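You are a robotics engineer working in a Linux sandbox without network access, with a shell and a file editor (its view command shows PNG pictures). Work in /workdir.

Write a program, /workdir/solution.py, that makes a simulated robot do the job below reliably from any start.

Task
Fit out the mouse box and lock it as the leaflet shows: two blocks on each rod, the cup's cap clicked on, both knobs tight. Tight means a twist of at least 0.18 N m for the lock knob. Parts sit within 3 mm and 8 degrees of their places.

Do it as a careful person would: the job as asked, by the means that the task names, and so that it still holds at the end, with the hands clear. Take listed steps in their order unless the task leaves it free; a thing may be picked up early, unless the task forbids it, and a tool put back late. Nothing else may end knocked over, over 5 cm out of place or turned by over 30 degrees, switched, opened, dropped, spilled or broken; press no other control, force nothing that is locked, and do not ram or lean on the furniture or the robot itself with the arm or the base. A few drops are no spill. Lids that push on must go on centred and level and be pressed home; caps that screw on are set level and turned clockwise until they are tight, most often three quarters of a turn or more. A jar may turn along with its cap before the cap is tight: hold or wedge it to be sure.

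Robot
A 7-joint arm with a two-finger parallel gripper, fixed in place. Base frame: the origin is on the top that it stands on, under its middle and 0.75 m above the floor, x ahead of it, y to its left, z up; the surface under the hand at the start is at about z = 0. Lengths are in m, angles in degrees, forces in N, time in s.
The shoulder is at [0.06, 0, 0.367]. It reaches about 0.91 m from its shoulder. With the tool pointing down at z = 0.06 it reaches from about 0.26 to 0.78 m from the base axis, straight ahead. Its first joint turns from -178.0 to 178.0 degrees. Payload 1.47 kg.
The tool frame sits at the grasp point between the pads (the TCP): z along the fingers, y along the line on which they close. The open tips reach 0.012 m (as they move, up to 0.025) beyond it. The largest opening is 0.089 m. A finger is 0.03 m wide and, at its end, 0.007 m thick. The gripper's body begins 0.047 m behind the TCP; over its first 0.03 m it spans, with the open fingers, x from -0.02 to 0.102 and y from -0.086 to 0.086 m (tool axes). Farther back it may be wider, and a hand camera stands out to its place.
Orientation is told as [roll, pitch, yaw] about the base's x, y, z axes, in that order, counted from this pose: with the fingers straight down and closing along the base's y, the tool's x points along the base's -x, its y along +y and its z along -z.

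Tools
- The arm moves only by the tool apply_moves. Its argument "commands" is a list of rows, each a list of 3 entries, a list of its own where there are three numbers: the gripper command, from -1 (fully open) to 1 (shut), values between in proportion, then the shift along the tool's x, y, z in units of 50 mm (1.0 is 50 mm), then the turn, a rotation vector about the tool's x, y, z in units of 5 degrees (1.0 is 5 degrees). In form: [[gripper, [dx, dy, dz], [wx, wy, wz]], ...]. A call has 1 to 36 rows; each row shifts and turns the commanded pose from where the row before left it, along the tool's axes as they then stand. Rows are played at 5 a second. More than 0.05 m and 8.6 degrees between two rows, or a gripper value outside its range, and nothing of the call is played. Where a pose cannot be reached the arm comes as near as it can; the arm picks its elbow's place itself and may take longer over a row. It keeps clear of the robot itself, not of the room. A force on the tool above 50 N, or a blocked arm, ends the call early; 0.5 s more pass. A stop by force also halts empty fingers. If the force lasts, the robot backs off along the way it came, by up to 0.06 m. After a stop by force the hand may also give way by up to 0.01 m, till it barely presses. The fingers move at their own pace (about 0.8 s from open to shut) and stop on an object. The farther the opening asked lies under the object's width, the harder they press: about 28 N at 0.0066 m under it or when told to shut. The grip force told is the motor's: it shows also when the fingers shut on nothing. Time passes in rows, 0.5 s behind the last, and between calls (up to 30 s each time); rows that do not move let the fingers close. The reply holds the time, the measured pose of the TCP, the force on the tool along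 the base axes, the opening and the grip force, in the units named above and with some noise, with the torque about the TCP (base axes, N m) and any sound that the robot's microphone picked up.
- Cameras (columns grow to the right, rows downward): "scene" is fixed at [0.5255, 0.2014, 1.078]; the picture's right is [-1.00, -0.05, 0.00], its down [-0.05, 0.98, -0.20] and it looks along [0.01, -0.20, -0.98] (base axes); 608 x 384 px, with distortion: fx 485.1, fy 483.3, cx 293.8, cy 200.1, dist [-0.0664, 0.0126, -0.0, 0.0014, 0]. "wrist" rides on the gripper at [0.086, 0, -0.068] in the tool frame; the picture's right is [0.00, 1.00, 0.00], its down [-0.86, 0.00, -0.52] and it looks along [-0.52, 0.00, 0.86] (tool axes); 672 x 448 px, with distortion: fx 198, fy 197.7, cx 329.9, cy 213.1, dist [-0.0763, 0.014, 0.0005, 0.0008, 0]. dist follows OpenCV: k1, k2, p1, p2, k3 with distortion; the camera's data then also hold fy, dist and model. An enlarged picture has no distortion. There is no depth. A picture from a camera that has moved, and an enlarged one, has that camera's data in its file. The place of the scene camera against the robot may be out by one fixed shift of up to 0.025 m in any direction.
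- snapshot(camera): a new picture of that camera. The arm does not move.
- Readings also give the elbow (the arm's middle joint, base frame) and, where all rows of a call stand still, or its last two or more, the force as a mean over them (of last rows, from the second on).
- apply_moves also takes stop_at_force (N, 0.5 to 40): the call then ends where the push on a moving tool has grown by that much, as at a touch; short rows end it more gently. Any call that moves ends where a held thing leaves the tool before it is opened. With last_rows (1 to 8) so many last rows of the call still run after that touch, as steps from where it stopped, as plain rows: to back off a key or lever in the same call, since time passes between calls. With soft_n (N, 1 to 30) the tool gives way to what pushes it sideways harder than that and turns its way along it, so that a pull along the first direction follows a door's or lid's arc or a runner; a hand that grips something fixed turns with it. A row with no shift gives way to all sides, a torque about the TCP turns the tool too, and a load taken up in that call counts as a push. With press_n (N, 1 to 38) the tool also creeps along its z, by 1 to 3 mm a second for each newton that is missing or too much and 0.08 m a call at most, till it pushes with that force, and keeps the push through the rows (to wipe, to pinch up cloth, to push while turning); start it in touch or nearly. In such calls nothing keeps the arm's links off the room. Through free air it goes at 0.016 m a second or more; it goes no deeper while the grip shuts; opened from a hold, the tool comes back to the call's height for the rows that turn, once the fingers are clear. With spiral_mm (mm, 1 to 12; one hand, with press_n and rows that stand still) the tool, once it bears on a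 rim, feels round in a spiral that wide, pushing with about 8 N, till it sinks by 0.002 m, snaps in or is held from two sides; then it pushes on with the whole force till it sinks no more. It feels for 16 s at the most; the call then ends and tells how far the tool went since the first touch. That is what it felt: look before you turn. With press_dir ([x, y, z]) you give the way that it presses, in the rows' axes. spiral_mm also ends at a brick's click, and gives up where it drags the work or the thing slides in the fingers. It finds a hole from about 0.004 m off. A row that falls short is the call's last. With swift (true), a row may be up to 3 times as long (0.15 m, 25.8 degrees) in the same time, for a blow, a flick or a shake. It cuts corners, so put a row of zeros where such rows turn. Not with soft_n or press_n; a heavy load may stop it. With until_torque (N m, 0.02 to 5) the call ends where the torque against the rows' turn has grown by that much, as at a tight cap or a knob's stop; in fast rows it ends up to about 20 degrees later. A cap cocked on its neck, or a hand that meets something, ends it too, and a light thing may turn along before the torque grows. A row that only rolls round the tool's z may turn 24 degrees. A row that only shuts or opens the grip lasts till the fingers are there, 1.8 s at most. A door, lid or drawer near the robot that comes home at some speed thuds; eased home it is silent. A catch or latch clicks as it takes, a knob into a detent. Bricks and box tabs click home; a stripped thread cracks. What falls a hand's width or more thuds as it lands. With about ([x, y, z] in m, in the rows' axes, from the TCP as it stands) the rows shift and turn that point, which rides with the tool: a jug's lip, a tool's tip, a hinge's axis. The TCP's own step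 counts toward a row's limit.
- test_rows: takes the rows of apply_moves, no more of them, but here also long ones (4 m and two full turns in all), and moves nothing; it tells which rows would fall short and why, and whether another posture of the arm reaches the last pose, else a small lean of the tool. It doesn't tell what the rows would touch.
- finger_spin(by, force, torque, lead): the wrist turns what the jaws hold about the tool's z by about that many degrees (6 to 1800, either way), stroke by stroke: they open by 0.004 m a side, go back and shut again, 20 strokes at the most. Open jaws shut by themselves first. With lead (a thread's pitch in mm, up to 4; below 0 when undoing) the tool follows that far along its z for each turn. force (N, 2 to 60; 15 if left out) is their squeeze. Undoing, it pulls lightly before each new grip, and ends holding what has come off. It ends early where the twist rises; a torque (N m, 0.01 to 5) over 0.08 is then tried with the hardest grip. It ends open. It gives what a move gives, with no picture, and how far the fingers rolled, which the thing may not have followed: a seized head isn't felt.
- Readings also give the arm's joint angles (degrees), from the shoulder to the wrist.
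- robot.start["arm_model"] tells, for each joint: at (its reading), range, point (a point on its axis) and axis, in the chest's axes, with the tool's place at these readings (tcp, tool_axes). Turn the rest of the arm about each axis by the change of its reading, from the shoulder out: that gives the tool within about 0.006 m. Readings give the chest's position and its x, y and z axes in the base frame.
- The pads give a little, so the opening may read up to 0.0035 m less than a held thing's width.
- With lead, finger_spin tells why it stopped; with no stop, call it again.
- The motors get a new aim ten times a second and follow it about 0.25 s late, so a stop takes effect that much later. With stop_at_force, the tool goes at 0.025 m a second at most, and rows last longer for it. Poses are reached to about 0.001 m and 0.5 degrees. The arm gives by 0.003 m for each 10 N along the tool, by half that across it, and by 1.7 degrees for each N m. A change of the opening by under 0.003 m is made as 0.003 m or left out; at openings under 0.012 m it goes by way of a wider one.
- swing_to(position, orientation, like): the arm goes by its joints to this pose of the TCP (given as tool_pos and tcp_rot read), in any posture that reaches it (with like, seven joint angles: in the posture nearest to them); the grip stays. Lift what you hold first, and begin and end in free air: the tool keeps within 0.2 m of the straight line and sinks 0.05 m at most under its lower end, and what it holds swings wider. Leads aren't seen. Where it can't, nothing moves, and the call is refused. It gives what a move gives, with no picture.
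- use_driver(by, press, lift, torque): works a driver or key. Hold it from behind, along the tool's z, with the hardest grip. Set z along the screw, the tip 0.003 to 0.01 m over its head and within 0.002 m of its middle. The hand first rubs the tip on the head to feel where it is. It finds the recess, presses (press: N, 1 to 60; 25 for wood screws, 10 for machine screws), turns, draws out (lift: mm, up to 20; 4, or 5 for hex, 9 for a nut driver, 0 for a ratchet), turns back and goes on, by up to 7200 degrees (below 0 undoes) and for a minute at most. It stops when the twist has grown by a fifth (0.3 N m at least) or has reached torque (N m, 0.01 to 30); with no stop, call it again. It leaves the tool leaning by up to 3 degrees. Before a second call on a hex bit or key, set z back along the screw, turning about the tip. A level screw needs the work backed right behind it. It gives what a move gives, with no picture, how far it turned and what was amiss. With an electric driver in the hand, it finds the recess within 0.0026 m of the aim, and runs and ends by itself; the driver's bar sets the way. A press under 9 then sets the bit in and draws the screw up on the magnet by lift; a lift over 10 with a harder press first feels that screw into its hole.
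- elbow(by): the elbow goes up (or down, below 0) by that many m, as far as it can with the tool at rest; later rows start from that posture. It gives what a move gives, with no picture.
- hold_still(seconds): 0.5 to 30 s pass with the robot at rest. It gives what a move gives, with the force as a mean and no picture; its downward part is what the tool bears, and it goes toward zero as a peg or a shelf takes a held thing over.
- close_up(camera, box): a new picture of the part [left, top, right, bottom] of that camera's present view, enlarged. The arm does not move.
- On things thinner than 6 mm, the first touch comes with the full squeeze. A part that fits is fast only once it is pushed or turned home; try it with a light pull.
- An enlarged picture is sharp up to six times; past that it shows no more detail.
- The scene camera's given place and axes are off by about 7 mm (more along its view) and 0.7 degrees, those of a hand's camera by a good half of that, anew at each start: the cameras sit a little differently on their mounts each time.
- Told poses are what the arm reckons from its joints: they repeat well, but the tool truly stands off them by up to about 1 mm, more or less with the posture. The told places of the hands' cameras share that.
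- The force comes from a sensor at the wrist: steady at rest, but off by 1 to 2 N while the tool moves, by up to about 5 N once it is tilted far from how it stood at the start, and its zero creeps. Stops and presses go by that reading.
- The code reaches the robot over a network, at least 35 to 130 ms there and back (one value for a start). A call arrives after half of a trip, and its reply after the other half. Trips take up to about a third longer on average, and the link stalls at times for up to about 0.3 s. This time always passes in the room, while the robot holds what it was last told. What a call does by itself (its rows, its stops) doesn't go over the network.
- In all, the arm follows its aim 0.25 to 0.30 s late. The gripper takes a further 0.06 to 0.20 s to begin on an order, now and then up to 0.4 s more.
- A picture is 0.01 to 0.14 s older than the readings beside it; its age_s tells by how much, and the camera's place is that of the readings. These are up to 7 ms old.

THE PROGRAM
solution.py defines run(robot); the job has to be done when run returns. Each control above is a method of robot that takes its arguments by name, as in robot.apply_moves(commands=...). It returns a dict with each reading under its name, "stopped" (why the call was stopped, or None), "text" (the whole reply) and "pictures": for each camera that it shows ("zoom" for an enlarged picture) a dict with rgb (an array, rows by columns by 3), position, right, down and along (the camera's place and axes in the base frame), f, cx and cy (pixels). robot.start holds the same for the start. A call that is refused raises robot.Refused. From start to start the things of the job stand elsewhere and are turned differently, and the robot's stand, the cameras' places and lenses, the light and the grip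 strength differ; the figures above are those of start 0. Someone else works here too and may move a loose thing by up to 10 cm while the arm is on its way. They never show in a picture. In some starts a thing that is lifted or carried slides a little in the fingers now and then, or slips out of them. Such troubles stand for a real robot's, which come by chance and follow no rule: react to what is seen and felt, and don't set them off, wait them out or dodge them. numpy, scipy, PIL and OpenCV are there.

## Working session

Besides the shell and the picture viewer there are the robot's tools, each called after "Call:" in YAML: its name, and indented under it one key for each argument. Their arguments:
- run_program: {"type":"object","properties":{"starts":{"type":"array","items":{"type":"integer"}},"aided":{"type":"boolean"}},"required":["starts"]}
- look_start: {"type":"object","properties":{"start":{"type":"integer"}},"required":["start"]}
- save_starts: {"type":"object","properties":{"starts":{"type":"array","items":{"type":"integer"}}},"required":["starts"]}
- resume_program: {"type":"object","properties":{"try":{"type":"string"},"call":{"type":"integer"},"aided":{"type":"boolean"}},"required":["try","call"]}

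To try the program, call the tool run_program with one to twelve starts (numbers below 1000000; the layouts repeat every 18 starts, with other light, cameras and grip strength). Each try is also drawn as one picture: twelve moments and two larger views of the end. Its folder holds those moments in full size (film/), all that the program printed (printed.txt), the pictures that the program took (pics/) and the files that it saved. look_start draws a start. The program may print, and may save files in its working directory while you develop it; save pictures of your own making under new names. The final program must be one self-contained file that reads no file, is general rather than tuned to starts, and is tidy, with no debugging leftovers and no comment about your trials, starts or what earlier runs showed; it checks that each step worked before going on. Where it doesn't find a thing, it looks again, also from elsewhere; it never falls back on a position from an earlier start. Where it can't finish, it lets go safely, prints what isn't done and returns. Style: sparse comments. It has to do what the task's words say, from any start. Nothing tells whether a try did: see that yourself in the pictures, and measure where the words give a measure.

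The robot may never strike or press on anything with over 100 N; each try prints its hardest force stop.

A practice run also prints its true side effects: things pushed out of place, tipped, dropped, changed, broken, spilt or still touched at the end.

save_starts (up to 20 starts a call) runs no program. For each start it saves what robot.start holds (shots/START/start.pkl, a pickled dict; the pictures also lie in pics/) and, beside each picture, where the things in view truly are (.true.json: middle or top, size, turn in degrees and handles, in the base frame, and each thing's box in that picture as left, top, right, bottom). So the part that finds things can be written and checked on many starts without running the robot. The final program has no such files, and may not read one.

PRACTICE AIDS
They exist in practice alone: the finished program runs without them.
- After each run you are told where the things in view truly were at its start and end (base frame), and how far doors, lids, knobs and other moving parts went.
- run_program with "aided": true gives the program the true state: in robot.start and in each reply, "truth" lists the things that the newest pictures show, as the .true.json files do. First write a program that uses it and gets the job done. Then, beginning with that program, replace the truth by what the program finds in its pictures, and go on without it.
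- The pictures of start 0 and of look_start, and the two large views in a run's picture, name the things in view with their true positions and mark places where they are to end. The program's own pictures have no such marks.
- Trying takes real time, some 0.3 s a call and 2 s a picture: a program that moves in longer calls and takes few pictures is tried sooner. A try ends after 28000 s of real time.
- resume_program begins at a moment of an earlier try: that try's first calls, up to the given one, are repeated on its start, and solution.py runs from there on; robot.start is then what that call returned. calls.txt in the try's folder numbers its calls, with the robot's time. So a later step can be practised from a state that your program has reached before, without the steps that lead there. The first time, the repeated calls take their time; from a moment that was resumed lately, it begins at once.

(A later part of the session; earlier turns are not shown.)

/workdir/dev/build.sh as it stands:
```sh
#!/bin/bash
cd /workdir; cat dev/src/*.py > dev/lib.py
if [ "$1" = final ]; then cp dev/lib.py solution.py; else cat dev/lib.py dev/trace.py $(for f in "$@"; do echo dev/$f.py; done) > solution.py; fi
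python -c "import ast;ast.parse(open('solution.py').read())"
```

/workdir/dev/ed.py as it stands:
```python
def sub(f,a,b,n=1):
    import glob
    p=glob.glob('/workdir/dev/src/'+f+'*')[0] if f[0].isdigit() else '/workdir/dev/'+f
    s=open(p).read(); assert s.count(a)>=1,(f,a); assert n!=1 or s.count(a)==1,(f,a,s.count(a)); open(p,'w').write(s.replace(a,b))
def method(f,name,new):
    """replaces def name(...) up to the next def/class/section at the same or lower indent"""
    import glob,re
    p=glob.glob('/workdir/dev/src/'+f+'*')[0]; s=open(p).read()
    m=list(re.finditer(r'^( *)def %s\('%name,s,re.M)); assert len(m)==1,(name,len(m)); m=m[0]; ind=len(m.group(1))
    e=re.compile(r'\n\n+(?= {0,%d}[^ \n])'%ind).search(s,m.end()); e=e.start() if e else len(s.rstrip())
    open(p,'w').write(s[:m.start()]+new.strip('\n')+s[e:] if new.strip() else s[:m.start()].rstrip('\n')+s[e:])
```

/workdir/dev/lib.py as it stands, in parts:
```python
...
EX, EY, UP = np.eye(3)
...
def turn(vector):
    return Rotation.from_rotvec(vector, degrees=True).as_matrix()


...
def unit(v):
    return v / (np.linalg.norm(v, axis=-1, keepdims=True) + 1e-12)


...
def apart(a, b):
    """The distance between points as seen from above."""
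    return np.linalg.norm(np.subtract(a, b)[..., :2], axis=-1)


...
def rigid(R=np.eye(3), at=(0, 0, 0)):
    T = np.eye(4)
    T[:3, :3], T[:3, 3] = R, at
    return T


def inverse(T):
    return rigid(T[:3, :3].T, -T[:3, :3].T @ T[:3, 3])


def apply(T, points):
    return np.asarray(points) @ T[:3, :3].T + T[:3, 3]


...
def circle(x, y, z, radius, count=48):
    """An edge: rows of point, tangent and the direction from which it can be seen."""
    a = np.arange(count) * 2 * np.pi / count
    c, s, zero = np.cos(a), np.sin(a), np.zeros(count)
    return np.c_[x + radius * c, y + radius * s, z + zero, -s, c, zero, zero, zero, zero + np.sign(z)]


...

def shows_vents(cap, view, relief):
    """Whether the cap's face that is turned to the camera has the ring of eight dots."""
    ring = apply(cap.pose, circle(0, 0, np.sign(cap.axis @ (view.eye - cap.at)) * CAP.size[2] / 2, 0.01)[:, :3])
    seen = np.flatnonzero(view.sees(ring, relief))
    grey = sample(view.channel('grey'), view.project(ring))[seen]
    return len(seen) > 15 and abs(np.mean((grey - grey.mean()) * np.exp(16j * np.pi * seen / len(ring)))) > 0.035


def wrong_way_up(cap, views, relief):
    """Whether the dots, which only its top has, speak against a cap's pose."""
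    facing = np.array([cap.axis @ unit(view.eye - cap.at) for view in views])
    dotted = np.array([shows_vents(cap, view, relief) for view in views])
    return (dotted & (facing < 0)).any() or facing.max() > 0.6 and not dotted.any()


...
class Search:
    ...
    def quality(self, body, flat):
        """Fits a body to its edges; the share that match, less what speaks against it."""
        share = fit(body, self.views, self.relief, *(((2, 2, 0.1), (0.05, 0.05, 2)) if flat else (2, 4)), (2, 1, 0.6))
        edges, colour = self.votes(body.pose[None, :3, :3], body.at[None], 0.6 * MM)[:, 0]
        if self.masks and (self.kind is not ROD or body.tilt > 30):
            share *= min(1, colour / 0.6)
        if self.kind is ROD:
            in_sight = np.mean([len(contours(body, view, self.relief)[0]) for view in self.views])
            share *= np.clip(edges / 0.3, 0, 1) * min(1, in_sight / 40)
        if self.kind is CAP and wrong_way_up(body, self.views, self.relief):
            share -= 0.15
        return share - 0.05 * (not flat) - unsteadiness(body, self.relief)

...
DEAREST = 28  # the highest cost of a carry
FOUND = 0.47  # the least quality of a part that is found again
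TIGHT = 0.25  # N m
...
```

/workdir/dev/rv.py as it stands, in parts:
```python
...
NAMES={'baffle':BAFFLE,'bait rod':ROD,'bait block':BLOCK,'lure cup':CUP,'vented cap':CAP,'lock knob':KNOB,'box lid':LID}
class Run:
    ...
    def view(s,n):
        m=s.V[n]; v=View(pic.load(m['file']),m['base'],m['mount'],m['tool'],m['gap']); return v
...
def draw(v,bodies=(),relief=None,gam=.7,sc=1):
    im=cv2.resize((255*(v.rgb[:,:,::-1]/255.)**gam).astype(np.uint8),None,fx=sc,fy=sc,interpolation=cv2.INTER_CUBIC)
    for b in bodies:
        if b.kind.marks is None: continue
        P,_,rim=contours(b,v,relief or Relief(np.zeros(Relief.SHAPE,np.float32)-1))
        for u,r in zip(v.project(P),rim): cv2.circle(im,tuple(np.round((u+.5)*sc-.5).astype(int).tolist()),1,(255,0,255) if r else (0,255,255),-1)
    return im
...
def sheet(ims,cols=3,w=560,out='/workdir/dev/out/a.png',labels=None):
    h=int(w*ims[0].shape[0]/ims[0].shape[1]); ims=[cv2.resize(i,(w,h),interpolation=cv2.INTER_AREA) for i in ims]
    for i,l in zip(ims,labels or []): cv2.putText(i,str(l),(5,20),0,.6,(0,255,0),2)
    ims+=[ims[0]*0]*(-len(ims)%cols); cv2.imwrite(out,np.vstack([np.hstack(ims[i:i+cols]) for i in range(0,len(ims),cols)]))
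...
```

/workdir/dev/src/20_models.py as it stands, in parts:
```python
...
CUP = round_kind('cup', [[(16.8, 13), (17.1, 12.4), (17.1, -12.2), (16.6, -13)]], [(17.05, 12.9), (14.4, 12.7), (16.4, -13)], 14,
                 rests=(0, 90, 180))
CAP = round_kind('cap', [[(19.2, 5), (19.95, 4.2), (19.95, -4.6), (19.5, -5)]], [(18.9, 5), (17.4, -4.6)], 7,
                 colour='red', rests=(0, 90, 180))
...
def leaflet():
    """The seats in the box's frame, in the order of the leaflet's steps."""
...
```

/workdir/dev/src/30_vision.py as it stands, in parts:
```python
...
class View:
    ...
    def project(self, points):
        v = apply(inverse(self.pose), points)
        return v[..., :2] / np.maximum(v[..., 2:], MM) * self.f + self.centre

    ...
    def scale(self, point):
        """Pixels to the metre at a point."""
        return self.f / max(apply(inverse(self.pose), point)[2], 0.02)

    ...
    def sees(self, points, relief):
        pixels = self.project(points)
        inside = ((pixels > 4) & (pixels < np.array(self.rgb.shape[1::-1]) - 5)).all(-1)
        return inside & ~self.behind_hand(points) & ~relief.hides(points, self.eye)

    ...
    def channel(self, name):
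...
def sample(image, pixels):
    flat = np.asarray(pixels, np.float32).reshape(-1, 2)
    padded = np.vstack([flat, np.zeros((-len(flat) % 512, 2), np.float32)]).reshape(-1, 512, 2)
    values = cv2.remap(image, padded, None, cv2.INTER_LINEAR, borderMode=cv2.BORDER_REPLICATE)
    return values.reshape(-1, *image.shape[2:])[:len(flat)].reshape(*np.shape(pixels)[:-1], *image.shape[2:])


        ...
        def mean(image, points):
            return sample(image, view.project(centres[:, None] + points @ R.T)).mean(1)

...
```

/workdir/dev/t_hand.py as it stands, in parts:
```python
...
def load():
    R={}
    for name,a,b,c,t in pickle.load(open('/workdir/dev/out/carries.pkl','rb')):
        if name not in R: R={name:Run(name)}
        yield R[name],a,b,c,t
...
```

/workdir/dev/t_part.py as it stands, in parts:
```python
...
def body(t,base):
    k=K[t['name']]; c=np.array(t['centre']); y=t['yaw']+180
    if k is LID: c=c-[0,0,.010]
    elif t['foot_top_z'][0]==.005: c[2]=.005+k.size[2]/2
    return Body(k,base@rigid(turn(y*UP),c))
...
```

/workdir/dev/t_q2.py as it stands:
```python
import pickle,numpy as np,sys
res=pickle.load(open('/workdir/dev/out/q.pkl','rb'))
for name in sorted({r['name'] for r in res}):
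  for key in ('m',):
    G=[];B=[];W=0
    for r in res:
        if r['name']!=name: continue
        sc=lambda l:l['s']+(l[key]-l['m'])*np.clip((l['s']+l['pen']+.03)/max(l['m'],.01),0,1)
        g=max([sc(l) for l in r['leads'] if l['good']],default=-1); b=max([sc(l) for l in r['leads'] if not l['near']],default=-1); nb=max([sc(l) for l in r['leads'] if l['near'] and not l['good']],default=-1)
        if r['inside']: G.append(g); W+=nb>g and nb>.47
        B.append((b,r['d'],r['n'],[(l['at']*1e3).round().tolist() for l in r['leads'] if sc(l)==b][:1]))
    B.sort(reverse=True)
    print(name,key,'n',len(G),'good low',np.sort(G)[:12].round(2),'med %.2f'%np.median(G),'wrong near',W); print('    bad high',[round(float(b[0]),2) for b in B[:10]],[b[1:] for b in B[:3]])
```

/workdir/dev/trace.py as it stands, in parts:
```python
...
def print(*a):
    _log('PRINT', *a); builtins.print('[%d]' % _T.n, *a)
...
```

```bash
cd /workdir && export OMP_NUM_THREADS=1 OPENBLAS_NUM_THREADS=1 && cat > /tmp/t.py <<'EOF'
import sys; sys.path.insert(0,'/workdir/dev')
from rv import *
res=pickle.load(open('/workdir/dev/out/q.pkl','rb')); ims=[];lab=[]; seen=set()
for x in res:
    if x['name']=='cup' and x['inside']:
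        g=[l['s'] for l in x['leads'] if l['good']][:1]; o=[l['s'] for l in x['leads'] if l['near'] and abs(l['tilt']-x['t'])>150][:1]
        key=(x['d'],tuple((x['q']*100).round()),x['t'])
        if key in seen: continue
        seen.add(key); print(x['d'],x['n'],(x['q']*1e3).round(),x['t'],np.round(g,2),np.round(o,2))
        r=Run(x['d']); v=r.view(x['n']); u=v.project(x['q']).astype(int); s=int(.03*v.scale(x['q']))
        ims.append(np.pad(draw(v,gam=1),((300,300),(300,300),(0,0)))[u[1]+300-s:u[1]+300+s,u[0]+300-s:u[0]+300+s]); lab.append('%s t%d'%(x['n'],x['t']))
sheet(ims[:14],7,200,labels=lab)
EOF
python /tmp/t.py
```

```text
017_start18 438 [-40.  -9.  49.] 103 [0.83] []
017_start18 468 [-175.  161.   17.] 180 [0.91] [0.67]
017_start18 515 [-175.  172.   21.] 90 [0.73] []
017_start18 548 [-174.  179.   17.] 0 [0.9] [0.85]
017_start18 588 [-178.  172.   21.] 90 [0.71] []
017_start19 270 [ 7.  1. 48.] 90 [0.87] []
017_start19 310 [-158.  187.   18.] 180 [0.9] [0.65]
017_start19 351 [-167.  179.   22.] 90 [0.86] []
017_start19 391 [-156.  176.   18.] 180 [0.92] [0.68]
017_start20 320 [ 5. -5. 49.] 22 [0.94] [0.58]
017_start21 373 [-1. -2. 47.] 90 [0.76] []
017_start21 425 [-196.   78.   17.] 0 [0.96] [0.91]
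017_start24 423 [-2. -3. 49.] 19 [0.85] [0.51]
017_start27 379 [-47.  47.  48.] 90 [0.92] []
017_start27 411 [-168.  192.   18.] 180 [0.93] [0.68]
017_start27 451 [-169.  180.   22.] 90 [0.94] []
017_start27 483 [-155.  174.   18.] 180 [0.93] [0.68]
017_start27 524 [-164.  182.   22.] 90 [0.91] []
018_start18 695 [ 15. 163.  17.] 0 [0.97] [0.89]
018_start19 602 [-50.  97.  18.] 180 [0.73] [0.57]
018_start19 633 [-214.   12.   22.] 91 [0.84] []
018_start19 666 [-212.   21.   18.] 0 [0.8] [0.8]
018_start19 690 [-198.   -6.   18.] 0 [0.84] [0.77]
018_start27 610 [-10. -26.  52.] 0 [0.85] [0.71]
```

View /workdir/dev/out/a.png

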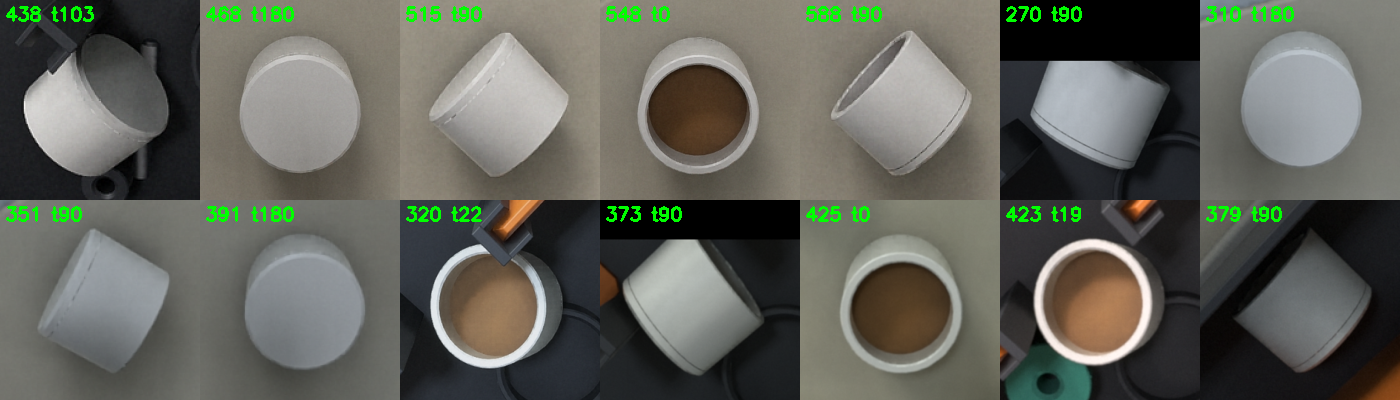

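```bash
cd /workdir && export OMP_NUM_THREADS=1 OPENBLAS_NUM_THREADS=1 && cat > /tmp/e.py <<'EOF'
import sys; sys.path.insert(0,'/workdir/dev')
from ed import *
method('35','shows_vents','''
def shows_top(body, view, relief):
    """Whether the face that is turned to the camera has the cup's brown lure or the cap's ring of eight dots."""
    ring = apply(body.pose, circle(0, 0, np.sign(body.axis @ (view.eye - body.at)) * body.kind.size[2] / 2, 0.01)[:, :3])
    seen = np.flatnonzero(view.sees(ring, relief))
    if len(seen) < 16:
        return False
    grey, steel = (sample(view.channel(name), view.project(ring[seen])) for name in ('grey', 'steel'))
    if body.kind is CUP:
        return (steel < -0.3).mean() > 0.3
    return abs(np.mean((grey - grey.mean()) * np.exp(16j * np.pi * seen / len(ring)))) > 0.035
''')
method('35','wrong_way_up','''
def wrong_way_up(body, views, relief):
    facing = np.array([body.axis @ unit(view.eye - body.at) for view in views])
    tops = np.array([shows_top(body, view, relief) for view in views])
    return (tops & (facing < -0.3)).any() or facing.max() > 0.6 and not tops.any()
''')
sub('35','if self.kind is CAP and wrong_way_up','if self.kind in (CUP, CAP) and wrong_way_up')
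sub('60','FOUND = 0.47','FOUND = 0.5')
EOF
python /tmp/e.py && dev/build.sh && timeout 570 python dev/t_q.py 018 cup cap && python dev/t_q2.py | cut -c1-200 && python - <<'EOF'
import pickle,numpy as np
res=pickle.load(open('/workdir/dev/out/q.pkl','rb')); seen=set()
for x in res:
    if x['inside']:
        g=[l['s'] for l in x['leads'] if l['good']][:1]; o=[l['s'] for l in x['leads'] if l['near'] and not l['good']][:1]
        key=(x['d'],tuple((x['q']*100).round()),x['t'])
        if key not in seen: seen.add(key); print(x['name'],x['d'],x['n'],x['t'],np.round(g,2),np.round(o,2))
EOF
```

```text
86
cap m n 6 good low [0.67 0.68 0.72 0.72 0.79 0.79] med 0.72 wrong near 0
    bad high [-1.0, -1.0, -1.0, -1.0, -1.0, -1.0] [('018_start21', 655, []), ('018_start21', 623, []), ('018_start21', 591, [])]
cup m n 21 good low [0.73 0.8  0.8  0.8  0.8  0.8  0.81 0.83 0.84 0.84 0.84 0.84] med 0.84 wrong near 0
    bad high [0.4, 0.4, 0.38, 0.38, 0.38, 0.35, 0.34, 0.34, 0.34, 0.33] [('018_start27', 982, [[253.0, 40.0, 26.0]]), ('018_start27', 1472, [[329.0, -102.0, 22.0]]), ('018_start27', 1235, [[329.0, -10
cup 018_start18 695 0 [0.97] [0.74]
cup 018_start19 602 180 [0.73] [0.51]
cup 018_start19 633 91 [0.84] []
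cup 018_start19 666 0 [0.8] [0.65]
cup 018_start19 690 0 [0.84] [0.62]
cap 018_start21 497 180 [0.68] [0.57]
cap 018_start21 528 180 [0.79] [0.68]
cap 018_start21 560 90 [0.72] []
cap 018_start21 591 180 [0.79] [0.64]
cap 018_start21 655 0 [0.72] [0.43]
cup 018_start27 610 0 [0.85] [0.56]
```

Call:
run_program:
  starts: [30,31,32,33,34,35,36,37,38,39,40,41]
  aided: true

```text
start 30: the program ran to its end; ended at 807 s after 385 calls; force stops 0; side effects: none; picture: runs/019_start30/film.png
truly, at the start (base frame, m): baffle middle [0.397, 0.419, 0.03], turned -135.0 degrees; bait rod middle [0.382, 0.085, 0.029], turned -135.0 degrees; bait block middle [0.332, 0.397, 0.013], turned -24.0 degrees; bait block middle [0.301, 0.255, 0.013], turned -43.0 degrees; baffle middle [0.31, 0.331, 0.03], turned -135.0 degrees; bait rod middle [0.343, 0.046, 0.029], turned -135.0 degrees; bait block middle [0.236, 0.177, 0.013], turned 39.0 degrees; bait block middle [0.348, 0.132, 0.013], turned 33.0 degrees; lure cup middle [0.204, 0.277, 0.018], turned -90.0 degrees; box lid middle [0.615, 0.474, 0.017], turned -45.0 degrees; lock knob middle [0.299, 0.057, 0.014], turned -125.0 degrees; lock knob middle [0.269, 0.098, 0.014], turned 74.0 degrees; vented cap middle [0.234, 0.03, 0.01], turned 68.0 degrees; leaflet middle [0.456, -0.067, 0.133], turned -135.0 degrees; blue cold water paddle middle [0.741, 0.105, 0.2], turned to -0.0 degrees (shut 0.0, open 20.0); mouse box middle [0.46, 0.269, 0.051], turned -135.0 degrees
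truly, at the end (base frame, m): box lid middle [0.46, 0.269, 0.093], turned -135.0 degrees; lock knob middle [0.545, 0.353, 0.093], turned -122.0 degrees; lock knob middle [0.375, 0.184, 0.093], turned 60.0 degrees; mouse box middle [0.46, 0.269, 0.051], turned -135.0 degrees; mouse box kit board middle [0.428, 0.301, 0.01], turned -135.0 degrees; leaflet middle [0.456, -0.067, 0.133], turned -135.0 degrees; blue cold water paddle middle [0.741, 0.105, 0.2], turned to -0.0 degrees (shut 0.0, open 20.0); old toothbrush middle [0.156, -0.099, 0.008], turned -131.0 degrees; red hot water paddle middle [0.816, 0.175, 0.2], turned to -0.0 degrees (shut 0.0, open 20.0)
truly, parts that move: blue cold water paddle turns from 0 (shut) to 20 (open) degrees: -0 at the start, -0 to -0 on the way, -0 at the end; red hot water paddle turns from 0 (shut) to 20 (open) degrees: -0 at the start, -0 to -0 on the way, -0 at the end
[385] The box is fitted out and locked.
calls 385 pics 74 cpu 25 rss 352

start 31: the program ran to its end; ended at 804 s after 398 calls; force stops 0; side effects: none; picture: runs/019_start31/film.png
truly, at the start (base frame, m): baffle middle [0.397, 0.419, 0.03], turned -135.0 degrees; bait rod middle [0.382, 0.085, 0.029], turned -135.0 degrees; bait block middle [0.31, 0.117, 0.013], turned -152.0 degrees; bait block middle [0.175, 0.26, 0.013], turned 1.0 degrees; baffle middle [0.31, 0.331, 0.03], turned -135.0 degrees; bait rod middle [0.343, 0.046, 0.029], turned -135.0 degrees; bait block middle [0.296, 0.17, 0.013], turned -136.0 degrees; bait block middle [0.28, 0.361, 0.013], turned -167.0 degrees; lure cup middle [0.255, 0.204, 0.018], turned -9.0 degrees; box lid middle [0.615, 0.474, 0.017], turned -45.0 degrees; lock knob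 middle [0.26, 0.103, 0.014], turned -43.0 degrees; lock knob middle [0.189, 0.069, 0.014], turned -72.0 degrees; vented cap middle [0.203, 0.161, 0.01], turned -155.0 degrees; leaflet middle [0.456, -0.067, 0.133], turned -135.0 degrees; blue cold water paddle middle [0.741, 0.105, 0.2], turned to -0.0 degrees (shut 0.0, open 20.0); grey and yellow cloth middle [0.669, -0.141, 0.011], its own corners [[0.659, -0.036, 0.003], [0.628, 0.004, 0.006], [0.727, -0.05, 0.003], [0.628, -0.055, 0.008]], 32% lying open
truly, at the end (base frame, m): box lid middle [0.46, 0.269, 0.093], turned -135.0 degrees; lock knob middle [0.545, 0.354, 0.093], turned -54.0 degrees; lock knob middle [0.375, 0.184, 0.093], turned -87.0 degrees; mouse box middle [0.46, 0.269, 0.051], turned -135.0 degrees; mouse box kit board middle [0.428, 0.301, 0.01], turned -135.0 degrees; leaflet middle [0.456, -0.067, 0.133], turned -135.0 degrees; blue cold water paddle middle [0.741, 0.105, 0.2], turned to -0.0 degrees (shut 0.0, open 20.0); old toothbrush middle [0.156, -0.099, 0.008], turned -131.0 degrees; red hot water paddle middle [0.816, 0.175, 0.2], turned to -0.0 degrees (shut 0.0, open 20.0)
truly, parts that move: blue cold water paddle turns from 0 (shut) to 20 (open) degrees: -0 at the start, -0 to -0 on the way, -0 at the end; red hot water paddle turns from 0 (shut) to 20 (open) degrees: -0 at the start, -0 to -0 on the way, -0 at the end; spray bottle trigger turns from 0 (shut) to 20 (open) degrees: -0 at the start, -0 to -0 on the way, -0 at the end
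[86] no baffle is in sight
[398] The box is fitted out and locked.
calls 398 pics 78 cpu 33 rss 353

start 32: the program ran to its end; ended at 931 s after 471 calls; force stops 0; side effects: none; picture: runs/019_start32/film.png
truly, at the start (base frame, m): baffle middle [0.627, 0.015, 0.03], turned 180.0 degrees; bait rod middle [0.38, -0.21, 0.029], turned 180.0 degrees; bait block middle [0.386, -0.107, 0.013], turned -116.0 degrees; bait block middle [0.43, -0.016, 0.013], turned -129.0 degrees; baffle middle [0.503, 0.015, 0.03], turned 180.0 degrees; bait rod middle [0.325, -0.21, 0.029], turned 180.0 degrees; bait block middle [0.318, -0.145, 0.013], turned 180.0 degrees; bait block middle [0.57, 0.069, 0.013], turned 8.0 degrees; lure cup middle [0.465, 0.054, 0.018], turned 116.0 degrees; box lid middle [0.82, -0.1, 0.017], turned -90.0 degrees; lock knob middle [0.27, -0.172, 0.014], turned 100.0 degrees; lock knob middle [0.205, -0.123, 0.012], turned -9.0 degrees; vented cap middle [0.298, -0.029, 0.01], turned 110.0 degrees; mouse box kit board middle [0.565, -0.09, 0.01], turned 180.0 degrees; mouse box middle [0.565, -0.135, 0.051], turned 180.0 degrees
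truly, at the end (base frame, m): box lid middle [0.566, -0.136, 0.093], turned -180.0 degrees; lock knob middle [0.685, -0.135, 0.093], turned 45.0 degrees; lock knob middle [0.445, -0.135, 0.093], turned 23.0 degrees; mouse box middle [0.565, -0.135, 0.051], turned 180.0 degrees; mouse box kit board middle [0.565, -0.09, 0.01], turned 180.0 degrees; leaflet middle [0.325, -0.37, 0.133], turned 180.0 degrees; blue cold water paddle middle [0.648, -0.45, 0.2], turned to -0.0 degrees (shut 0.0, open 20.0); old toothbrush middle [0.09, -0.18, 0.008], turned -176.0 degrees; red hot water paddle middle [0.75, -0.454, 0.2], turned to -0.0 degrees (shut 0.0, open 20.0)
truly, parts that move: blue cold water paddle turns from 0 (shut) to 20 (open) degrees: -0 at the start, -0 to -0 on the way, -0 at the end; red hot water paddle turns from 0 (shut) to 20 (open) degrees: -0 at the start, -0 to -0 on the way, -0 at the end
[351] no knob is in sight
[471] The box is fitted out and locked.
calls 471 pics 100 cpu 53 rss 344

start 33: the program ran to its end; ended at 1007 s after 512 calls; force stops 0; side effects: none; picture: runs/019_start33/film.png
truly, at the start (base frame, m): baffle middle [0.433, 0.454, 0.03], turned -135.0 degrees; bait rod middle [0.417, 0.12, 0.029], turned -135.0 degrees; bait block middle [0.223, 0.317, 0.013], turned -97.0 degrees; bait block middle [0.38, 0.16, 0.013], turned -74.0 degrees; baffle middle [0.345, 0.366, 0.03], turned -135.0 degrees; bait rod middle [0.378, 0.081, 0.029], turned -135.0 degrees; bait block middle [0.342, 0.12, 0.013], turned -171.0 degrees; bait block middle [0.327, 0.201, 0.013], turned -153.0 degrees; lure cup middle [0.291, 0.253, 0.018], turned 27.0 degrees; box lid middle [0.651, 0.509, 0.017], turned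 -45.0 degrees; lock knob middle [0.247, 0.047, 0.012], turned -138.0 degrees; lock knob middle [0.243, 0.133, 0.014], turned 169.0 degrees; vented cap middle [0.212, 0.219, 0.01], turned -135.0 degrees; mouse box middle [0.495, 0.304, 0.051], turned -135.0 degrees; mouse box kit board middle [0.463, 0.336, 0.01], turned -135.0 degrees; leaflet middle [0.491, -0.032, 0.133], turned -135.0 degrees
truly, at the end (base frame, m): box lid middle [0.495, 0.305, 0.093], turned -135.0 degrees; lock knob middle [0.41, 0.219, 0.093], turned -78.0 degrees; lock knob middle [0.58, 0.389, 0.093], turned 92.0 degrees; mouse box middle [0.495, 0.304, 0.051], turned -135.0 degrees; mouse box kit board middle [0.463, 0.336, 0.01], turned -135.0 degrees; leaflet middle [0.491, -0.032, 0.133], turned -135.0 degrees; blue cold water paddle middle [0.776, 0.14, 0.2], turned to -0.0 degrees (shut 0.0, open 20.0); old toothbrush middle [0.191, -0.064, 0.008], turned -131.0 degrees; red hot water paddle middle [0.852, 0.21, 0.2], turned to -0.0 degrees (shut 0.0, open 20.0)
truly, parts that move: blue cold water paddle turns from 0 (shut) to 20 (open) degrees: -0 at the start, -0 to -0 on the way, -0 at the end; red hot water paddle turns from 0 (shut) to 20 (open) degrees: -0 at the start, -0 to -0 on the way, -0 at the end; spray bottle trigger turns from 0 (shut) to 20 (open) degrees: -0 at the start, -0 to -0 on the way, -0 at the end
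[302] the lid slipped out
[372] no knob is in sight
[461] the knob slipped out
[512] The box is fitted out and locked.
calls 512 pics 110 cpu 59 rss 341

start 34: the program ran to its end; ended at 919 s after 467 calls; force stops 0; side effects: none; picture: runs/019_start34/film.png
truly, at the start (base frame, m): baffle middle [0.433, 0.454, 0.03], turned -135.0 degrees; bait rod middle [0.417, 0.12, 0.029], turned -135.0 degrees; bait block middle [0.355, 0.194, 0.013], turned -83.0 degrees; bait block middle [0.3, 0.305, 0.013], turned -154.0 degrees; baffle middle [0.345, 0.366, 0.03], turned -135.0 degrees; bait rod middle [0.378, 0.081, 0.029], turned -135.0 degrees; bait block middle [0.345, 0.434, 0.013], turned -41.0 degrees; bait block middle [0.279, 0.195, 0.013], turned 43.0 degrees; lure cup middle [0.411, 0.496, 0.018], turned 51.0 degrees; box lid middle [0.65, 0.509, 0.017], turned -45.0 degrees; lock knob middle [0.301, 0.07, 0.014], turned 40.0 degrees; lock knob middle [0.205, 0.089, 0.012], turned 71.0 degrees; vented cap middle [0.24, 0.148, 0.01], turned 42.0 degrees; leaflet middle [0.491, -0.032, 0.133], turned -135.0 degrees; mouse box middle [0.495, 0.304, 0.051], turned -135.0 degrees; blue cold water paddle middle [0.776, 0.14, 0.2], turned to -0.0 degrees (shut 0.0, open 20.0)
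truly, at the end (base frame, m): box lid middle [0.495, 0.303, 0.093], turned -135.0 degrees; lock knob middle [0.58, 0.389, 0.093], turned -13.0 degrees; lock knob middle [0.41, 0.219, 0.093], turned 135.0 degrees; mouse box middle [0.495, 0.304, 0.051], turned -135.0 degrees; mouse box kit board middle [0.463, 0.336, 0.01], turned -135.0 degrees; leaflet middle [0.491, -0.032, 0.133], turned -135.0 degrees; blue cold water paddle middle [0.776, 0.14, 0.2], turned to -0.0 degrees (shut 0.0, open 20.0); old toothbrush middle [0.191, -0.064, 0.008], turned -131.0 degrees; red hot water paddle middle [0.851, 0.21, 0.2], turned to -0.0 degrees (shut 0.0, open 20.0)
truly, parts that move: blue cold water paddle turns from 0 (shut) to 20 (open) degrees: -0 at the start, -0 to -0 on the way, -0 at the end; red hot water paddle turns from 0 (shut) to 20 (open) degrees: -0 at the start, -0 to -0 on the way, -0 at the end; spray bottle trigger turns from 0 (shut) to 20 (open) degrees: -0 at the start, -0 to -0 on the way, -0 at the end
[349] no knob is in sight
[467] The box is fitted out and locked.
calls 467 pics 100 cpu 50 rss 351

start 35: the program ran to its end; ended at 978 s after 504 calls; force stops 0; side effects: none; picture: runs/019_start35/film.png
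truly, at the start (base frame, m): baffle middle [0.627, 0.015, 0.03], turned 180.0 degrees; bait rod middle [0.38, -0.21, 0.029], turned -180.0 degrees; bait block middle [0.379, -0.041, 0.013], turned -91.0 degrees; bait block middle [0.323, -0.117, 0.013], turned -73.0 degrees; baffle middle [0.503, 0.015, 0.03], turned 180.0 degrees; bait rod middle [0.325, -0.21, 0.029], turned -180.0 degrees; bait block middle [0.332, 0.058, 0.013], turned -158.0 degrees; bait block middle [0.533, 0.062, 0.013], turned -97.0 degrees; lure cup middle [0.38, 0.005, 0.018], turned 180.0 degrees; box lid middle [0.82, -0.1, 0.017], turned -90.0 degrees; lock knob middle [0.228, -0.154, 0.014], turned -78.0 degrees; lock knob middle [0.204, -0.082, 0.012], turned 87.0 degrees; vented cap middle [0.271, -0.041, 0.01], turned -92.0 degrees; mouse box kit board middle [0.565, -0.09, 0.01], turned -180.0 degrees; mouse box middle [0.565, -0.135, 0.051], turned -180.0 degrees
truly, at the end (base frame, m): box lid middle [0.565, -0.135, 0.093], turned -180.0 degrees; lock knob middle [0.685, -0.135, 0.093], turned -87.0 degrees; lock knob middle [0.445, -0.135, 0.093], turned 141.0 degrees; mouse box middle [0.565, -0.135, 0.051], turned 180.0 degrees; mouse box kit board middle [0.565, -0.09, 0.01], turned 180.0 degrees; leaflet middle [0.325, -0.37, 0.133], turned -180.0 degrees; blue cold water paddle middle [0.648, -0.45, 0.2], turned to -0.0 degrees (shut 0.0, open 20.0); old toothbrush middle [0.09, -0.18, 0.008], turned -176.0 degrees; red hot water paddle middle [0.751, -0.454, 0.2], turned to -0.0 degrees (shut 0.0, open 20.0)
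truly, parts that move: blue cold water paddle turns from 0 (shut) to 20 (open) degrees: -0 at the start, -0 to -0 on the way, -0 at the end; red hot water paddle turns from 0 (shut) to 20 (open) degrees: -0 at the start, -0 to -0 on the way, -0 at the end; spray bottle trigger turns from 0 (shut) to 20 (open) degrees: -0 at the start, -0 to -0 on the way, -0 at the end
[163] the block slipped out
[345] the knob slipped out
[393] no knob is in sight
[504] The box is fitted out and locked.
calls 504 pics 107 cpu 58 rss 346

start 36: the program ran to its end; ended at 783 s after 385 calls; force stops 0; side effects: none; picture: runs/019_start36/film.png
truly, at the start (base frame, m): baffle middle [0.627, 0.015, 0.03], turned 180.0 degrees; bait rod middle [0.38, -0.21, 0.029], turned 180.0 degrees; bait block middle [0.383, -0.065, 0.013], turned -35.0 degrees; bait block middle [0.706, -0.02, 0.013], turned -45.0 degrees; baffle middle [0.503, 0.015, 0.03], turned 180.0 degrees; bait rod middle [0.325, -0.21, 0.029], turned 180.0 degrees; bait block middle [0.418, 0.026, 0.013], turned 166.0 degrees; bait block middle [0.311, -0.127, 0.013], turned 98.0 degrees; lure cup middle [0.574, 0.067, 0.018], turned 99.0 degrees; box lid middle [0.844, -0.048, 0.017], turned 80.0 degrees; lock knob middle [0.216, -0.174, 0.014], turned -108.0 degrees; lock knob middle [0.216, -0.103, 0.014], turned 19.0 degrees; vented cap middle [0.279, -0.052, 0.01], turned -100.0 degrees; leaflet middle [0.325, -0.37, 0.133], turned 180.0 degrees; spray bottle trigger middle [-0.058, -0.181, 0.225], turned to -0.0 degrees (shut 0.0, open 20.0); old toothbrush middle [0.09, -0.18, 0.008], turned -176.0 degrees
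truly, at the end (base frame, m): box lid middle [0.566, -0.135, 0.093], turned -180.0 degrees; lock knob middle [0.685, -0.135, 0.093], turned -66.0 degrees; lock knob middle [0.445, -0.135, 0.093], turned 5.0 degrees; mouse box middle [0.565, -0.135, 0.051], turned -180.0 degrees; mouse box kit board middle [0.565, -0.09, 0.01], turned 180.0 degrees; leaflet middle [0.325, -0.37, 0.133], turned 180.0 degrees; blue cold water paddle middle [0.648, -0.45, 0.2], turned to -0.0 degrees (shut 0.0, open 20.0); old toothbrush middle [0.09, -0.18, 0.008], turned -176.0 degrees; red hot water paddle middle [0.75, -0.454, 0.2], turned to -0.0 degrees (shut 0.0, open 20.0)
truly, parts that move: spray bottle trigger turns from 0 (shut) to 20 (open) degrees: -0 at the start, -0 to -0 on the way, -0 at the end; blue cold water paddle turns from 0 (shut) to 20 (open) degrees: -0 at the start, -0 to -0 on the way, -0 at the end; red hot water paddle turns from 0 (shut) to 20 (open) degrees: -0 at the start, -0 to -0 on the way, -0 at the end
[385] The box is fitted out and locked.
calls 385 pics 74 cpu 26 rss 339

start 37: the program ran to its end; ended at 799 s after 378 calls; force stops 0; side effects: none; picture: runs/019_start37/film.png
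truly, at the start (base frame, m): baffle middle [0.433, 0.454, 0.03], turned -135.0 degrees; bait rod middle [0.417, 0.12, 0.029], turned -135.0 degrees; bait block middle [0.359, 0.17, 0.013], turned -153.0 degrees; bait block middle [0.283, 0.269, 0.013], turned 38.0 degrees; baffle middle [0.345, 0.366, 0.03], turned -135.0 degrees; bait rod middle [0.378, 0.081, 0.029], turned -135.0 degrees; bait block middle [0.327, 0.122, 0.013], turned -135.0 degrees; bait block middle [0.3, 0.214, 0.013], turned 172.0 degrees; lure cup middle [0.238, 0.324, 0.018], turned -14.0 degrees; box lid middle [0.65, 0.509, 0.017], turned -45.0 degrees; lock knob middle [0.283, 0.078, 0.014], turned -135.0 degrees; lock knob middle [0.222, 0.089, 0.014], turned -77.0 degrees; vented cap middle [0.212, 0.219, 0.01], turned -135.0 degrees
truly, at the end (base frame, m): box lid middle [0.494, 0.303, 0.093], turned -135.0 degrees; lock knob middle [0.58, 0.389, 0.093], turned 158.0 degrees; lock knob middle [0.41, 0.219, 0.093], turned -78.0 degrees; mouse box middle [0.495, 0.304, 0.051], turned -135.0 degrees; mouse box kit board middle [0.463, 0.336, 0.01], turned -135.0 degrees; leaflet middle [0.491, -0.032, 0.133], turned -135.0 degrees; blue cold water paddle middle [0.776, 0.14, 0.2], turned to -0.0 degrees (shut 0.0, open 20.0); old toothbrush middle [0.191, -0.064, 0.008], turned -131.0 degrees; red hot water paddle middle [0.851, 0.21, 0.2], turned to -0.0 degrees (shut 0.0, open 20.0)
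truly, parts that move: blue cold water paddle turns from 0 (shut) to 20 (open) degrees: -0 at the start, -0 to -0 on the way, -0 at the end; red hot water paddle turns from 0 (shut) to 20 (open) degrees: -0 at the start, -0 to -0 on the way, -0 at the end; spray bottle trigger turns from 0 (shut) to 20 (open) degrees: -0 at the start, -0 to -0 on the way, -0 at the end
[378] The box is fitted out and locked.
calls 378 pics 74 cpu 27 rss 339

start 38: the program ran to its end; ended at 801 s after 388 calls; force stops 1, the hardest at 71 N; side effects: none; picture: runs/019_start38/film.png
truly, at the start (base frame, m): baffle middle [0.397, 0.419, 0.03], turned -135.0 degrees; bait rod middle [0.382, 0.085, 0.029], turned -135.0 degrees; bait block middle [0.326, 0.134, 0.013], turned 113.0 degrees; bait block middle [0.247, 0.141, 0.013], turned 81.0 degrees; baffle middle [0.31, 0.331, 0.03], turned -135.0 degrees; bait rod middle [0.343, 0.046, 0.029], turned -135.0 degrees; bait block middle [0.307, 0.074, 0.013], turned -157.0 degrees; bait block middle [0.273, 0.246, 0.013], turned 70.0 degrees; lure cup middle [0.304, 0.397, 0.018], turned -175.0 degrees; box lid middle [0.674, 0.463, 0.017], turned -48.0 degrees; lock knob middle [0.241, 0.021, 0.014], turned -92.0 degrees; lock knob middle [0.206, 0.062, 0.014], turned -3.0 degrees; vented cap middle [0.177, 0.184, 0.01], turned -135.0 degrees; leaflet middle [0.456, -0.067, 0.133], turned -135.0 degrees; mouse box middle [0.46, 0.269, 0.051], turned -135.0 degrees; mouse box kit board middle [0.428, 0.301, 0.01], turned -135.0 degrees
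truly, at the end (base frame, m): box lid middle [0.459, 0.268, 0.093], turned -135.0 degrees; lock knob middle [0.544, 0.353, 0.093], turned -124.0 degrees; lock knob middle [0.374, 0.183, 0.093], turned -22.0 degrees; mouse box middle [0.459, 0.268, 0.051], turned -135.0 degrees; mouse box kit board middle [0.428, 0.301, 0.01], turned -135.0 degrees; leaflet middle [0.456, -0.067, 0.133], turned -135.0 degrees; blue cold water paddle middle [0.741, 0.105, 0.2], turned to -0.0 degrees (shut 0.0, open 20.0); old toothbrush middle [0.156, -0.099, 0.008], turned -131.0 degrees; red hot water paddle middle [0.816, 0.175, 0.2], turned to -0.0 degrees (shut 0.0, open 20.0)
truly, parts that move: blue cold water paddle turns from 0 (shut) to 20 (open) degrees: -0 at the start, -0 to -0 on the way, -0 at the end; red hot water paddle turns from 0 (shut) to 20 (open) degrees: -0 at the start, -0 to -0 on the way, -0 at the end
[388] The box is fitted out and locked.
calls 388 pics 74 cpu 27 rss 346

start 39: the program ran to its end; ended at 1298 s after 684 calls; force stops 0; side effects: none; picture: runs/019_start39/film.png
truly, at the start (base frame, m): baffle middle [0.433, 0.454, 0.03], turned -135.0 degrees; bait rod middle [0.417, 0.12, 0.029], turned -135.0 degrees; bait block middle [0.267, 0.27, 0.013], turned -78.0 degrees; bait block middle [0.329, 0.234, 0.013], turned 51.0 degrees; baffle middle [0.345, 0.366, 0.03], turned -135.0 degrees; bait rod middle [0.378, 0.081, 0.029], turned -135.0 degrees; bait block middle [0.347, 0.158, 0.013], turned -73.0 degrees; bait block middle [0.233, 0.314, 0.013], turned -62.0 degrees; lure cup middle [0.272, 0.361, 0.018], turned -27.0 degrees; box lid middle [0.65, 0.509, 0.017], turned -45.0 degrees; lock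 knob middle [0.304, 0.052, 0.014], turned -17.0 degrees; lock knob middle [0.253, 0.14, 0.014], turned 91.0 degrees; vented cap middle [0.212, 0.219, 0.01], turned -135.0 degrees; mouse box kit board middle [0.463, 0.336, 0.01], turned -135.0 degrees; mouse box middle [0.495, 0.304, 0.051], turned -135.0 degrees
truly, at the end (base frame, m): box lid middle [0.495, 0.303, 0.093], turned -135.0 degrees; lock knob middle [0.41, 0.219, 0.093], turned -10.0 degrees; lock knob middle [0.58, 0.389, 0.093], turned 12.0 degrees; mouse box middle [0.495, 0.304, 0.051], turned -135.0 degrees; mouse box kit board middle [0.463, 0.336, 0.01], turned -135.0 degrees; leaflet middle [0.491, -0.032, 0.133], turned -135.0 degrees; blue cold water paddle middle [0.776, 0.14, 0.2], turned to -0.0 degrees (shut 0.0, open 20.0); old toothbrush middle [0.191, -0.064, 0.008], turned -131.0 degrees; red hot water paddle middle [0.851, 0.21, 0.2], turned to -0.0 degrees (shut 0.0, open 20.0)
truly, parts that move: blue cold water paddle turns from 0 (shut) to 20 (open) degrees: -0 at the start, -0 to -0 on the way, -0 at the end; red hot water paddle turns from 0 (shut) to 20 (open) degrees: -0 at the start, -0 to -0 on the way, -0 at the end; spray bottle trigger turns from 0 (shut) to 20 (open) degrees: -0 at the start, -0 to -0 on the way, -0 at the end
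[92] the baffle cannot be made out in the hand
[93] the baffle slipped out
[118] the baffle slipped out
[165] the baffle slipped out
[205] the baffle is not where it was
[228] the baffle was not between the fingers
[341] the rod slipped out
[401] the rod could not be gripped where it lay
[684] The box is fitted out and locked.
calls 684 pics 141 cpu 110 rss 423

start 40: the program ran to its end; ended at 814 s after 386 calls; force stops 0; side effects: none; picture: runs/019_start40/film.png
truly, at the start (base frame, m): baffle middle [0.433, 0.454, 0.03], turned -135.0 degrees; bait rod middle [0.417, 0.12, 0.029], turned -135.0 degrees; bait block middle [0.316, 0.193, 0.013], turned -140.0 degrees; bait block middle [0.414, 0.497, 0.013], turned -159.0 degrees; baffle middle [0.345, 0.366, 0.03], turned -135.0 degrees; bait rod middle [0.378, 0.081, 0.029], turned -135.0 degrees; bait block middle [0.35, 0.152, 0.013], turned 137.0 degrees; bait block middle [0.368, 0.438, 0.013], turned 107.0 degrees; lure cup middle [0.25, 0.313, 0.018], turned -135.0 degrees; box lid middle [0.65, 0.509, 0.017], turned -45.0 degrees; lock knob middle [0.286, 0.045, 0.014], turned 78.0 degrees; lock knob middle [0.239, 0.122, 0.014], turned -135.0 degrees; vented cap middle [0.212, 0.219, 0.01], turned -135.0 degrees
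truly, at the end (base frame, m): box lid middle [0.495, 0.305, 0.093], turned -135.0 degrees; lock knob middle [0.58, 0.389, 0.093], turned 21.0 degrees; lock knob middle [0.41, 0.219, 0.093], turned -151.0 degrees; mouse box middle [0.495, 0.304, 0.051], turned -135.0 degrees; mouse box kit board middle [0.463, 0.336, 0.01], turned -135.0 degrees; leaflet middle [0.491, -0.032, 0.133], turned -135.0 degrees; blue cold water paddle middle [0.776, 0.14, 0.2], turned to -0.0 degrees (shut 0.0, open 20.0); old toothbrush middle [0.191, -0.064, 0.008], turned -131.0 degrees; red hot water paddle middle [0.851, 0.21, 0.2], turned to -0.0 degrees (shut 0.0, open 20.0)
truly, parts that move: blue cold water paddle turns from 0 (shut) to 20 (open) degrees: -0 at the start, -0 to -0 on the way, -0 at the end; red hot water paddle turns from 0 (shut) to 20 (open) degrees: -0 at the start, -0 to -0 on the way, -0 at the end; spray bottle trigger turns from 0 (shut) to 20 (open) degrees: -0 at the start, -0 to -0 on the way, -0 at the end
[386] The box is fitted out and locked.
calls 386 pics 74 cpu 26 rss 344

start 41: the program ran to its end; ended at 822 s after 386 calls; force stops 0; side effects: none; picture: runs/019_start41/film.png
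truly, at the start (base frame, m): baffle middle [0.433, 0.454, 0.03], turned -135.0 degrees; bait rod middle [0.417, 0.12, 0.029], turned -135.0 degrees; bait block middle [0.378, 0.186, 0.013], turned -9.0 degrees; bait block middle [0.234, 0.296, 0.013], turned 177.0 degrees; baffle middle [0.345, 0.366, 0.03], turned -135.0 degrees; bait rod middle [0.378, 0.081, 0.029], turned -135.0 degrees; bait block middle [0.327, 0.122, 0.013], turned -135.0 degrees; bait block middle [0.298, 0.17, 0.013], turned -77.0 degrees; lure cup middle [0.269, 0.254, 0.018], turned -115.0 degrees; box lid middle [0.678, 0.477, 0.017], turned -44.0 degrees; lock knob middle [0.269, 0.038, 0.014], turned -95.0 degrees; lock knob middle [0.239, 0.122, 0.014], turned -135.0 degrees; vented cap middle [0.222, 0.191, 0.01], turned -58.0 degrees; mouse box kit board middle [0.463, 0.336, 0.01], turned -135.0 degrees; mouse box middle [0.495, 0.304, 0.051], turned -135.0 degrees
truly, at the end (base frame, m): box lid middle [0.495, 0.304, 0.093], turned -135.0 degrees; lock knob middle [0.411, 0.219, 0.093], turned -96.0 degrees; lock knob middle [0.58, 0.389, 0.093], turned 128.0 degrees; mouse box middle [0.495, 0.304, 0.051], turned -135.0 degrees; mouse box kit board middle [0.463, 0.336, 0.01], turned -135.0 degrees; leaflet middle [0.491, -0.032, 0.133], turned -135.0 degrees; blue cold water paddle middle [0.776, 0.14, 0.2], turned to -0.0 degrees (shut 0.0, open 20.0); old toothbrush middle [0.191, -0.064, 0.008], turned -131.0 degrees; red hot water paddle middle [0.851, 0.21, 0.2], turned to -0.0 degrees (shut 0.0, open 20.0)
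truly, parts that move: blue cold water paddle turns from 0 (shut) to 20 (open) degrees: -0 at the start, -0 to -0 on the way, -0 at the end; red hot water paddle turns from 0 (shut) to 20 (open) degrees: -0 at the start, -0 to -0 on the way, -0 at the end
[386] The box is fitted out and locked.
calls 386 pics 74 cpu 28 rss 351
```

```bash
cd /workdir && export OMP_NUM_THREADS=1 OPENBLAS_NUM_THREADS=1 && cat > dev/chk.py <<'EOF'
import sys; sys.path.insert(0,'/workdir/dev')
from rv import *
for d in sorted(glob.glob('/workdir/runs/%s*'%sys.argv[1])):
    V=pickle.load(open(d+'/views.pkl','rb')); out=[]
    vs=[v for v in V if 'check_inside' in v['caller']]
    if not vs: print(d[-7:],'no check'); continue
    v=vs[-1]; T=v['truth']; box=[t for t in T if t['name']=='mouse box'][0]; B=inverse(rigid(turn((box['yaw']+180)*UP),[*box['centre'][:2],0]))
    for s in leaflet()[:10]:
        c=[(apply(B,t['centre'])-s.at,t) for t in T if NAMES.get(t['name']) is s.kind]
        if not c: out.append(s.kind.name+' unseen'); continue
        e,t=min(c,key=lambda c:np.linalg.norm(c[0])); tl=min(t['tilt'],180-t['tilt']) if s.kind.either_way_up else t['tilt']
        out.append('%.0f/%.0f/%d'%(apart(e,0)*1e3,e[2]*1e3,tl) if np.linalg.norm(e)<.008 else s.kind.name+'?')
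    L=open(d+'/log.txt').read(); print(d[-7:],' '.join(out),'snap' if 'snap' in L else 'NOSNAP',L.count('rose to the torque'),'crack' if 'crack' in L else '')
EOF
python dev/chk.py 019; grep -n "50 N\|force.*above\|backed" runs/019_start38/log.txt | cut -c1-400
```

```text
start30 1/1/0 0/1/0 0/0/2 0/0/0 1/0/0 0/0/0 1/0/0 1/0/0 0/0/0 0/-1/0 snap 2 
start31 0/1/0 0/1/0 0/0/2 0/0/0 1/0/0 1/0/0 0/0/0 1/0/0 1/0/0 1/-1/0 snap 2 
start32 1/1/0 0/1/0 0/0/1 0/0/0 1/0/0 1/0/0 1/0/0 0/0/0 1/0/0 1/-1/0 snap 2 
start33 1/1/0 0/1/0 0/0/0 1/0/1 1/0/0 0/0/0 1/0/0 1/0/0 1/0/0 1/-1/0 snap 2 
start34 1/1/0 0/1/0 0/0/0 0/0/0 1/0/0 1/0/0 1/0/0 0/0/0 0/0/0 0/-1/0 snap 2 
start35 0/1/0 1/1/0 0/0/0 1/0/3 1/0/0 1/0/0 0/0/0 2/0/0 1/0/0 1/-1/0 snap 2 
start36 0/1/0 1/1/0 0/0/2 0/0/1 0/0/0 1/0/0 1/0/0 0/0/0 2/0/0 2/-1/0 snap 2 
start37 0/1/0 0/1/0 1/0/2 0/0/0 1/0/0 1/0/0 1/0/0 1/0/0 1/0/0 1/-1/0 snap 2 
start38 1/1/0 0/1/0 0/0/0 0/0/1 1/0/0 1/0/0 1/0/0 1/0/0 0/0/0 0/-1/0 snap 2 
start39 0/1/0 1/1/0 0/0/2 0/0/0 1/0/0 1/0/0 1/0/0 1/0/0 1/0/0 1/-1/0 snap 2 
start40 1/1/0 1/1/0 1/0/2 1/0/1 1/0/0 1/0/0 2/0/0 2/0/0 1/0/0 1/-1/0 snap 2 
start41 0/1/0 0/1/0 0/0/0 0/0/1 1/0/0 1/0/0 0/0/0 1/0/0 1/0/0 1/-1/0 snap 2 
```

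```bash
cd /workdir && grep -n "stopped" runs/019_start38/log.txt | grep -v "changed by as much\|rose to" | cut -c1-500; grep -n "F \[[^]]*[0-9][0-9]\.[0-9]" runs/019_start38/log.txt | cut -c1-250
```

```text
363:210   18   . apply 8  [-154.4  -11.3  115.8] F [-1.2, -4.0, 0.7] gap 42.8 J [-1, 1, 28, 162, 2, 11, 21] el 0.66 ['stops so far: 1, the hardest at 71 N', 'stopped in row 8: the force on the tool passed its limit at 71 N (the readings are from after the stop); the commanded pose is now the measured one']
```

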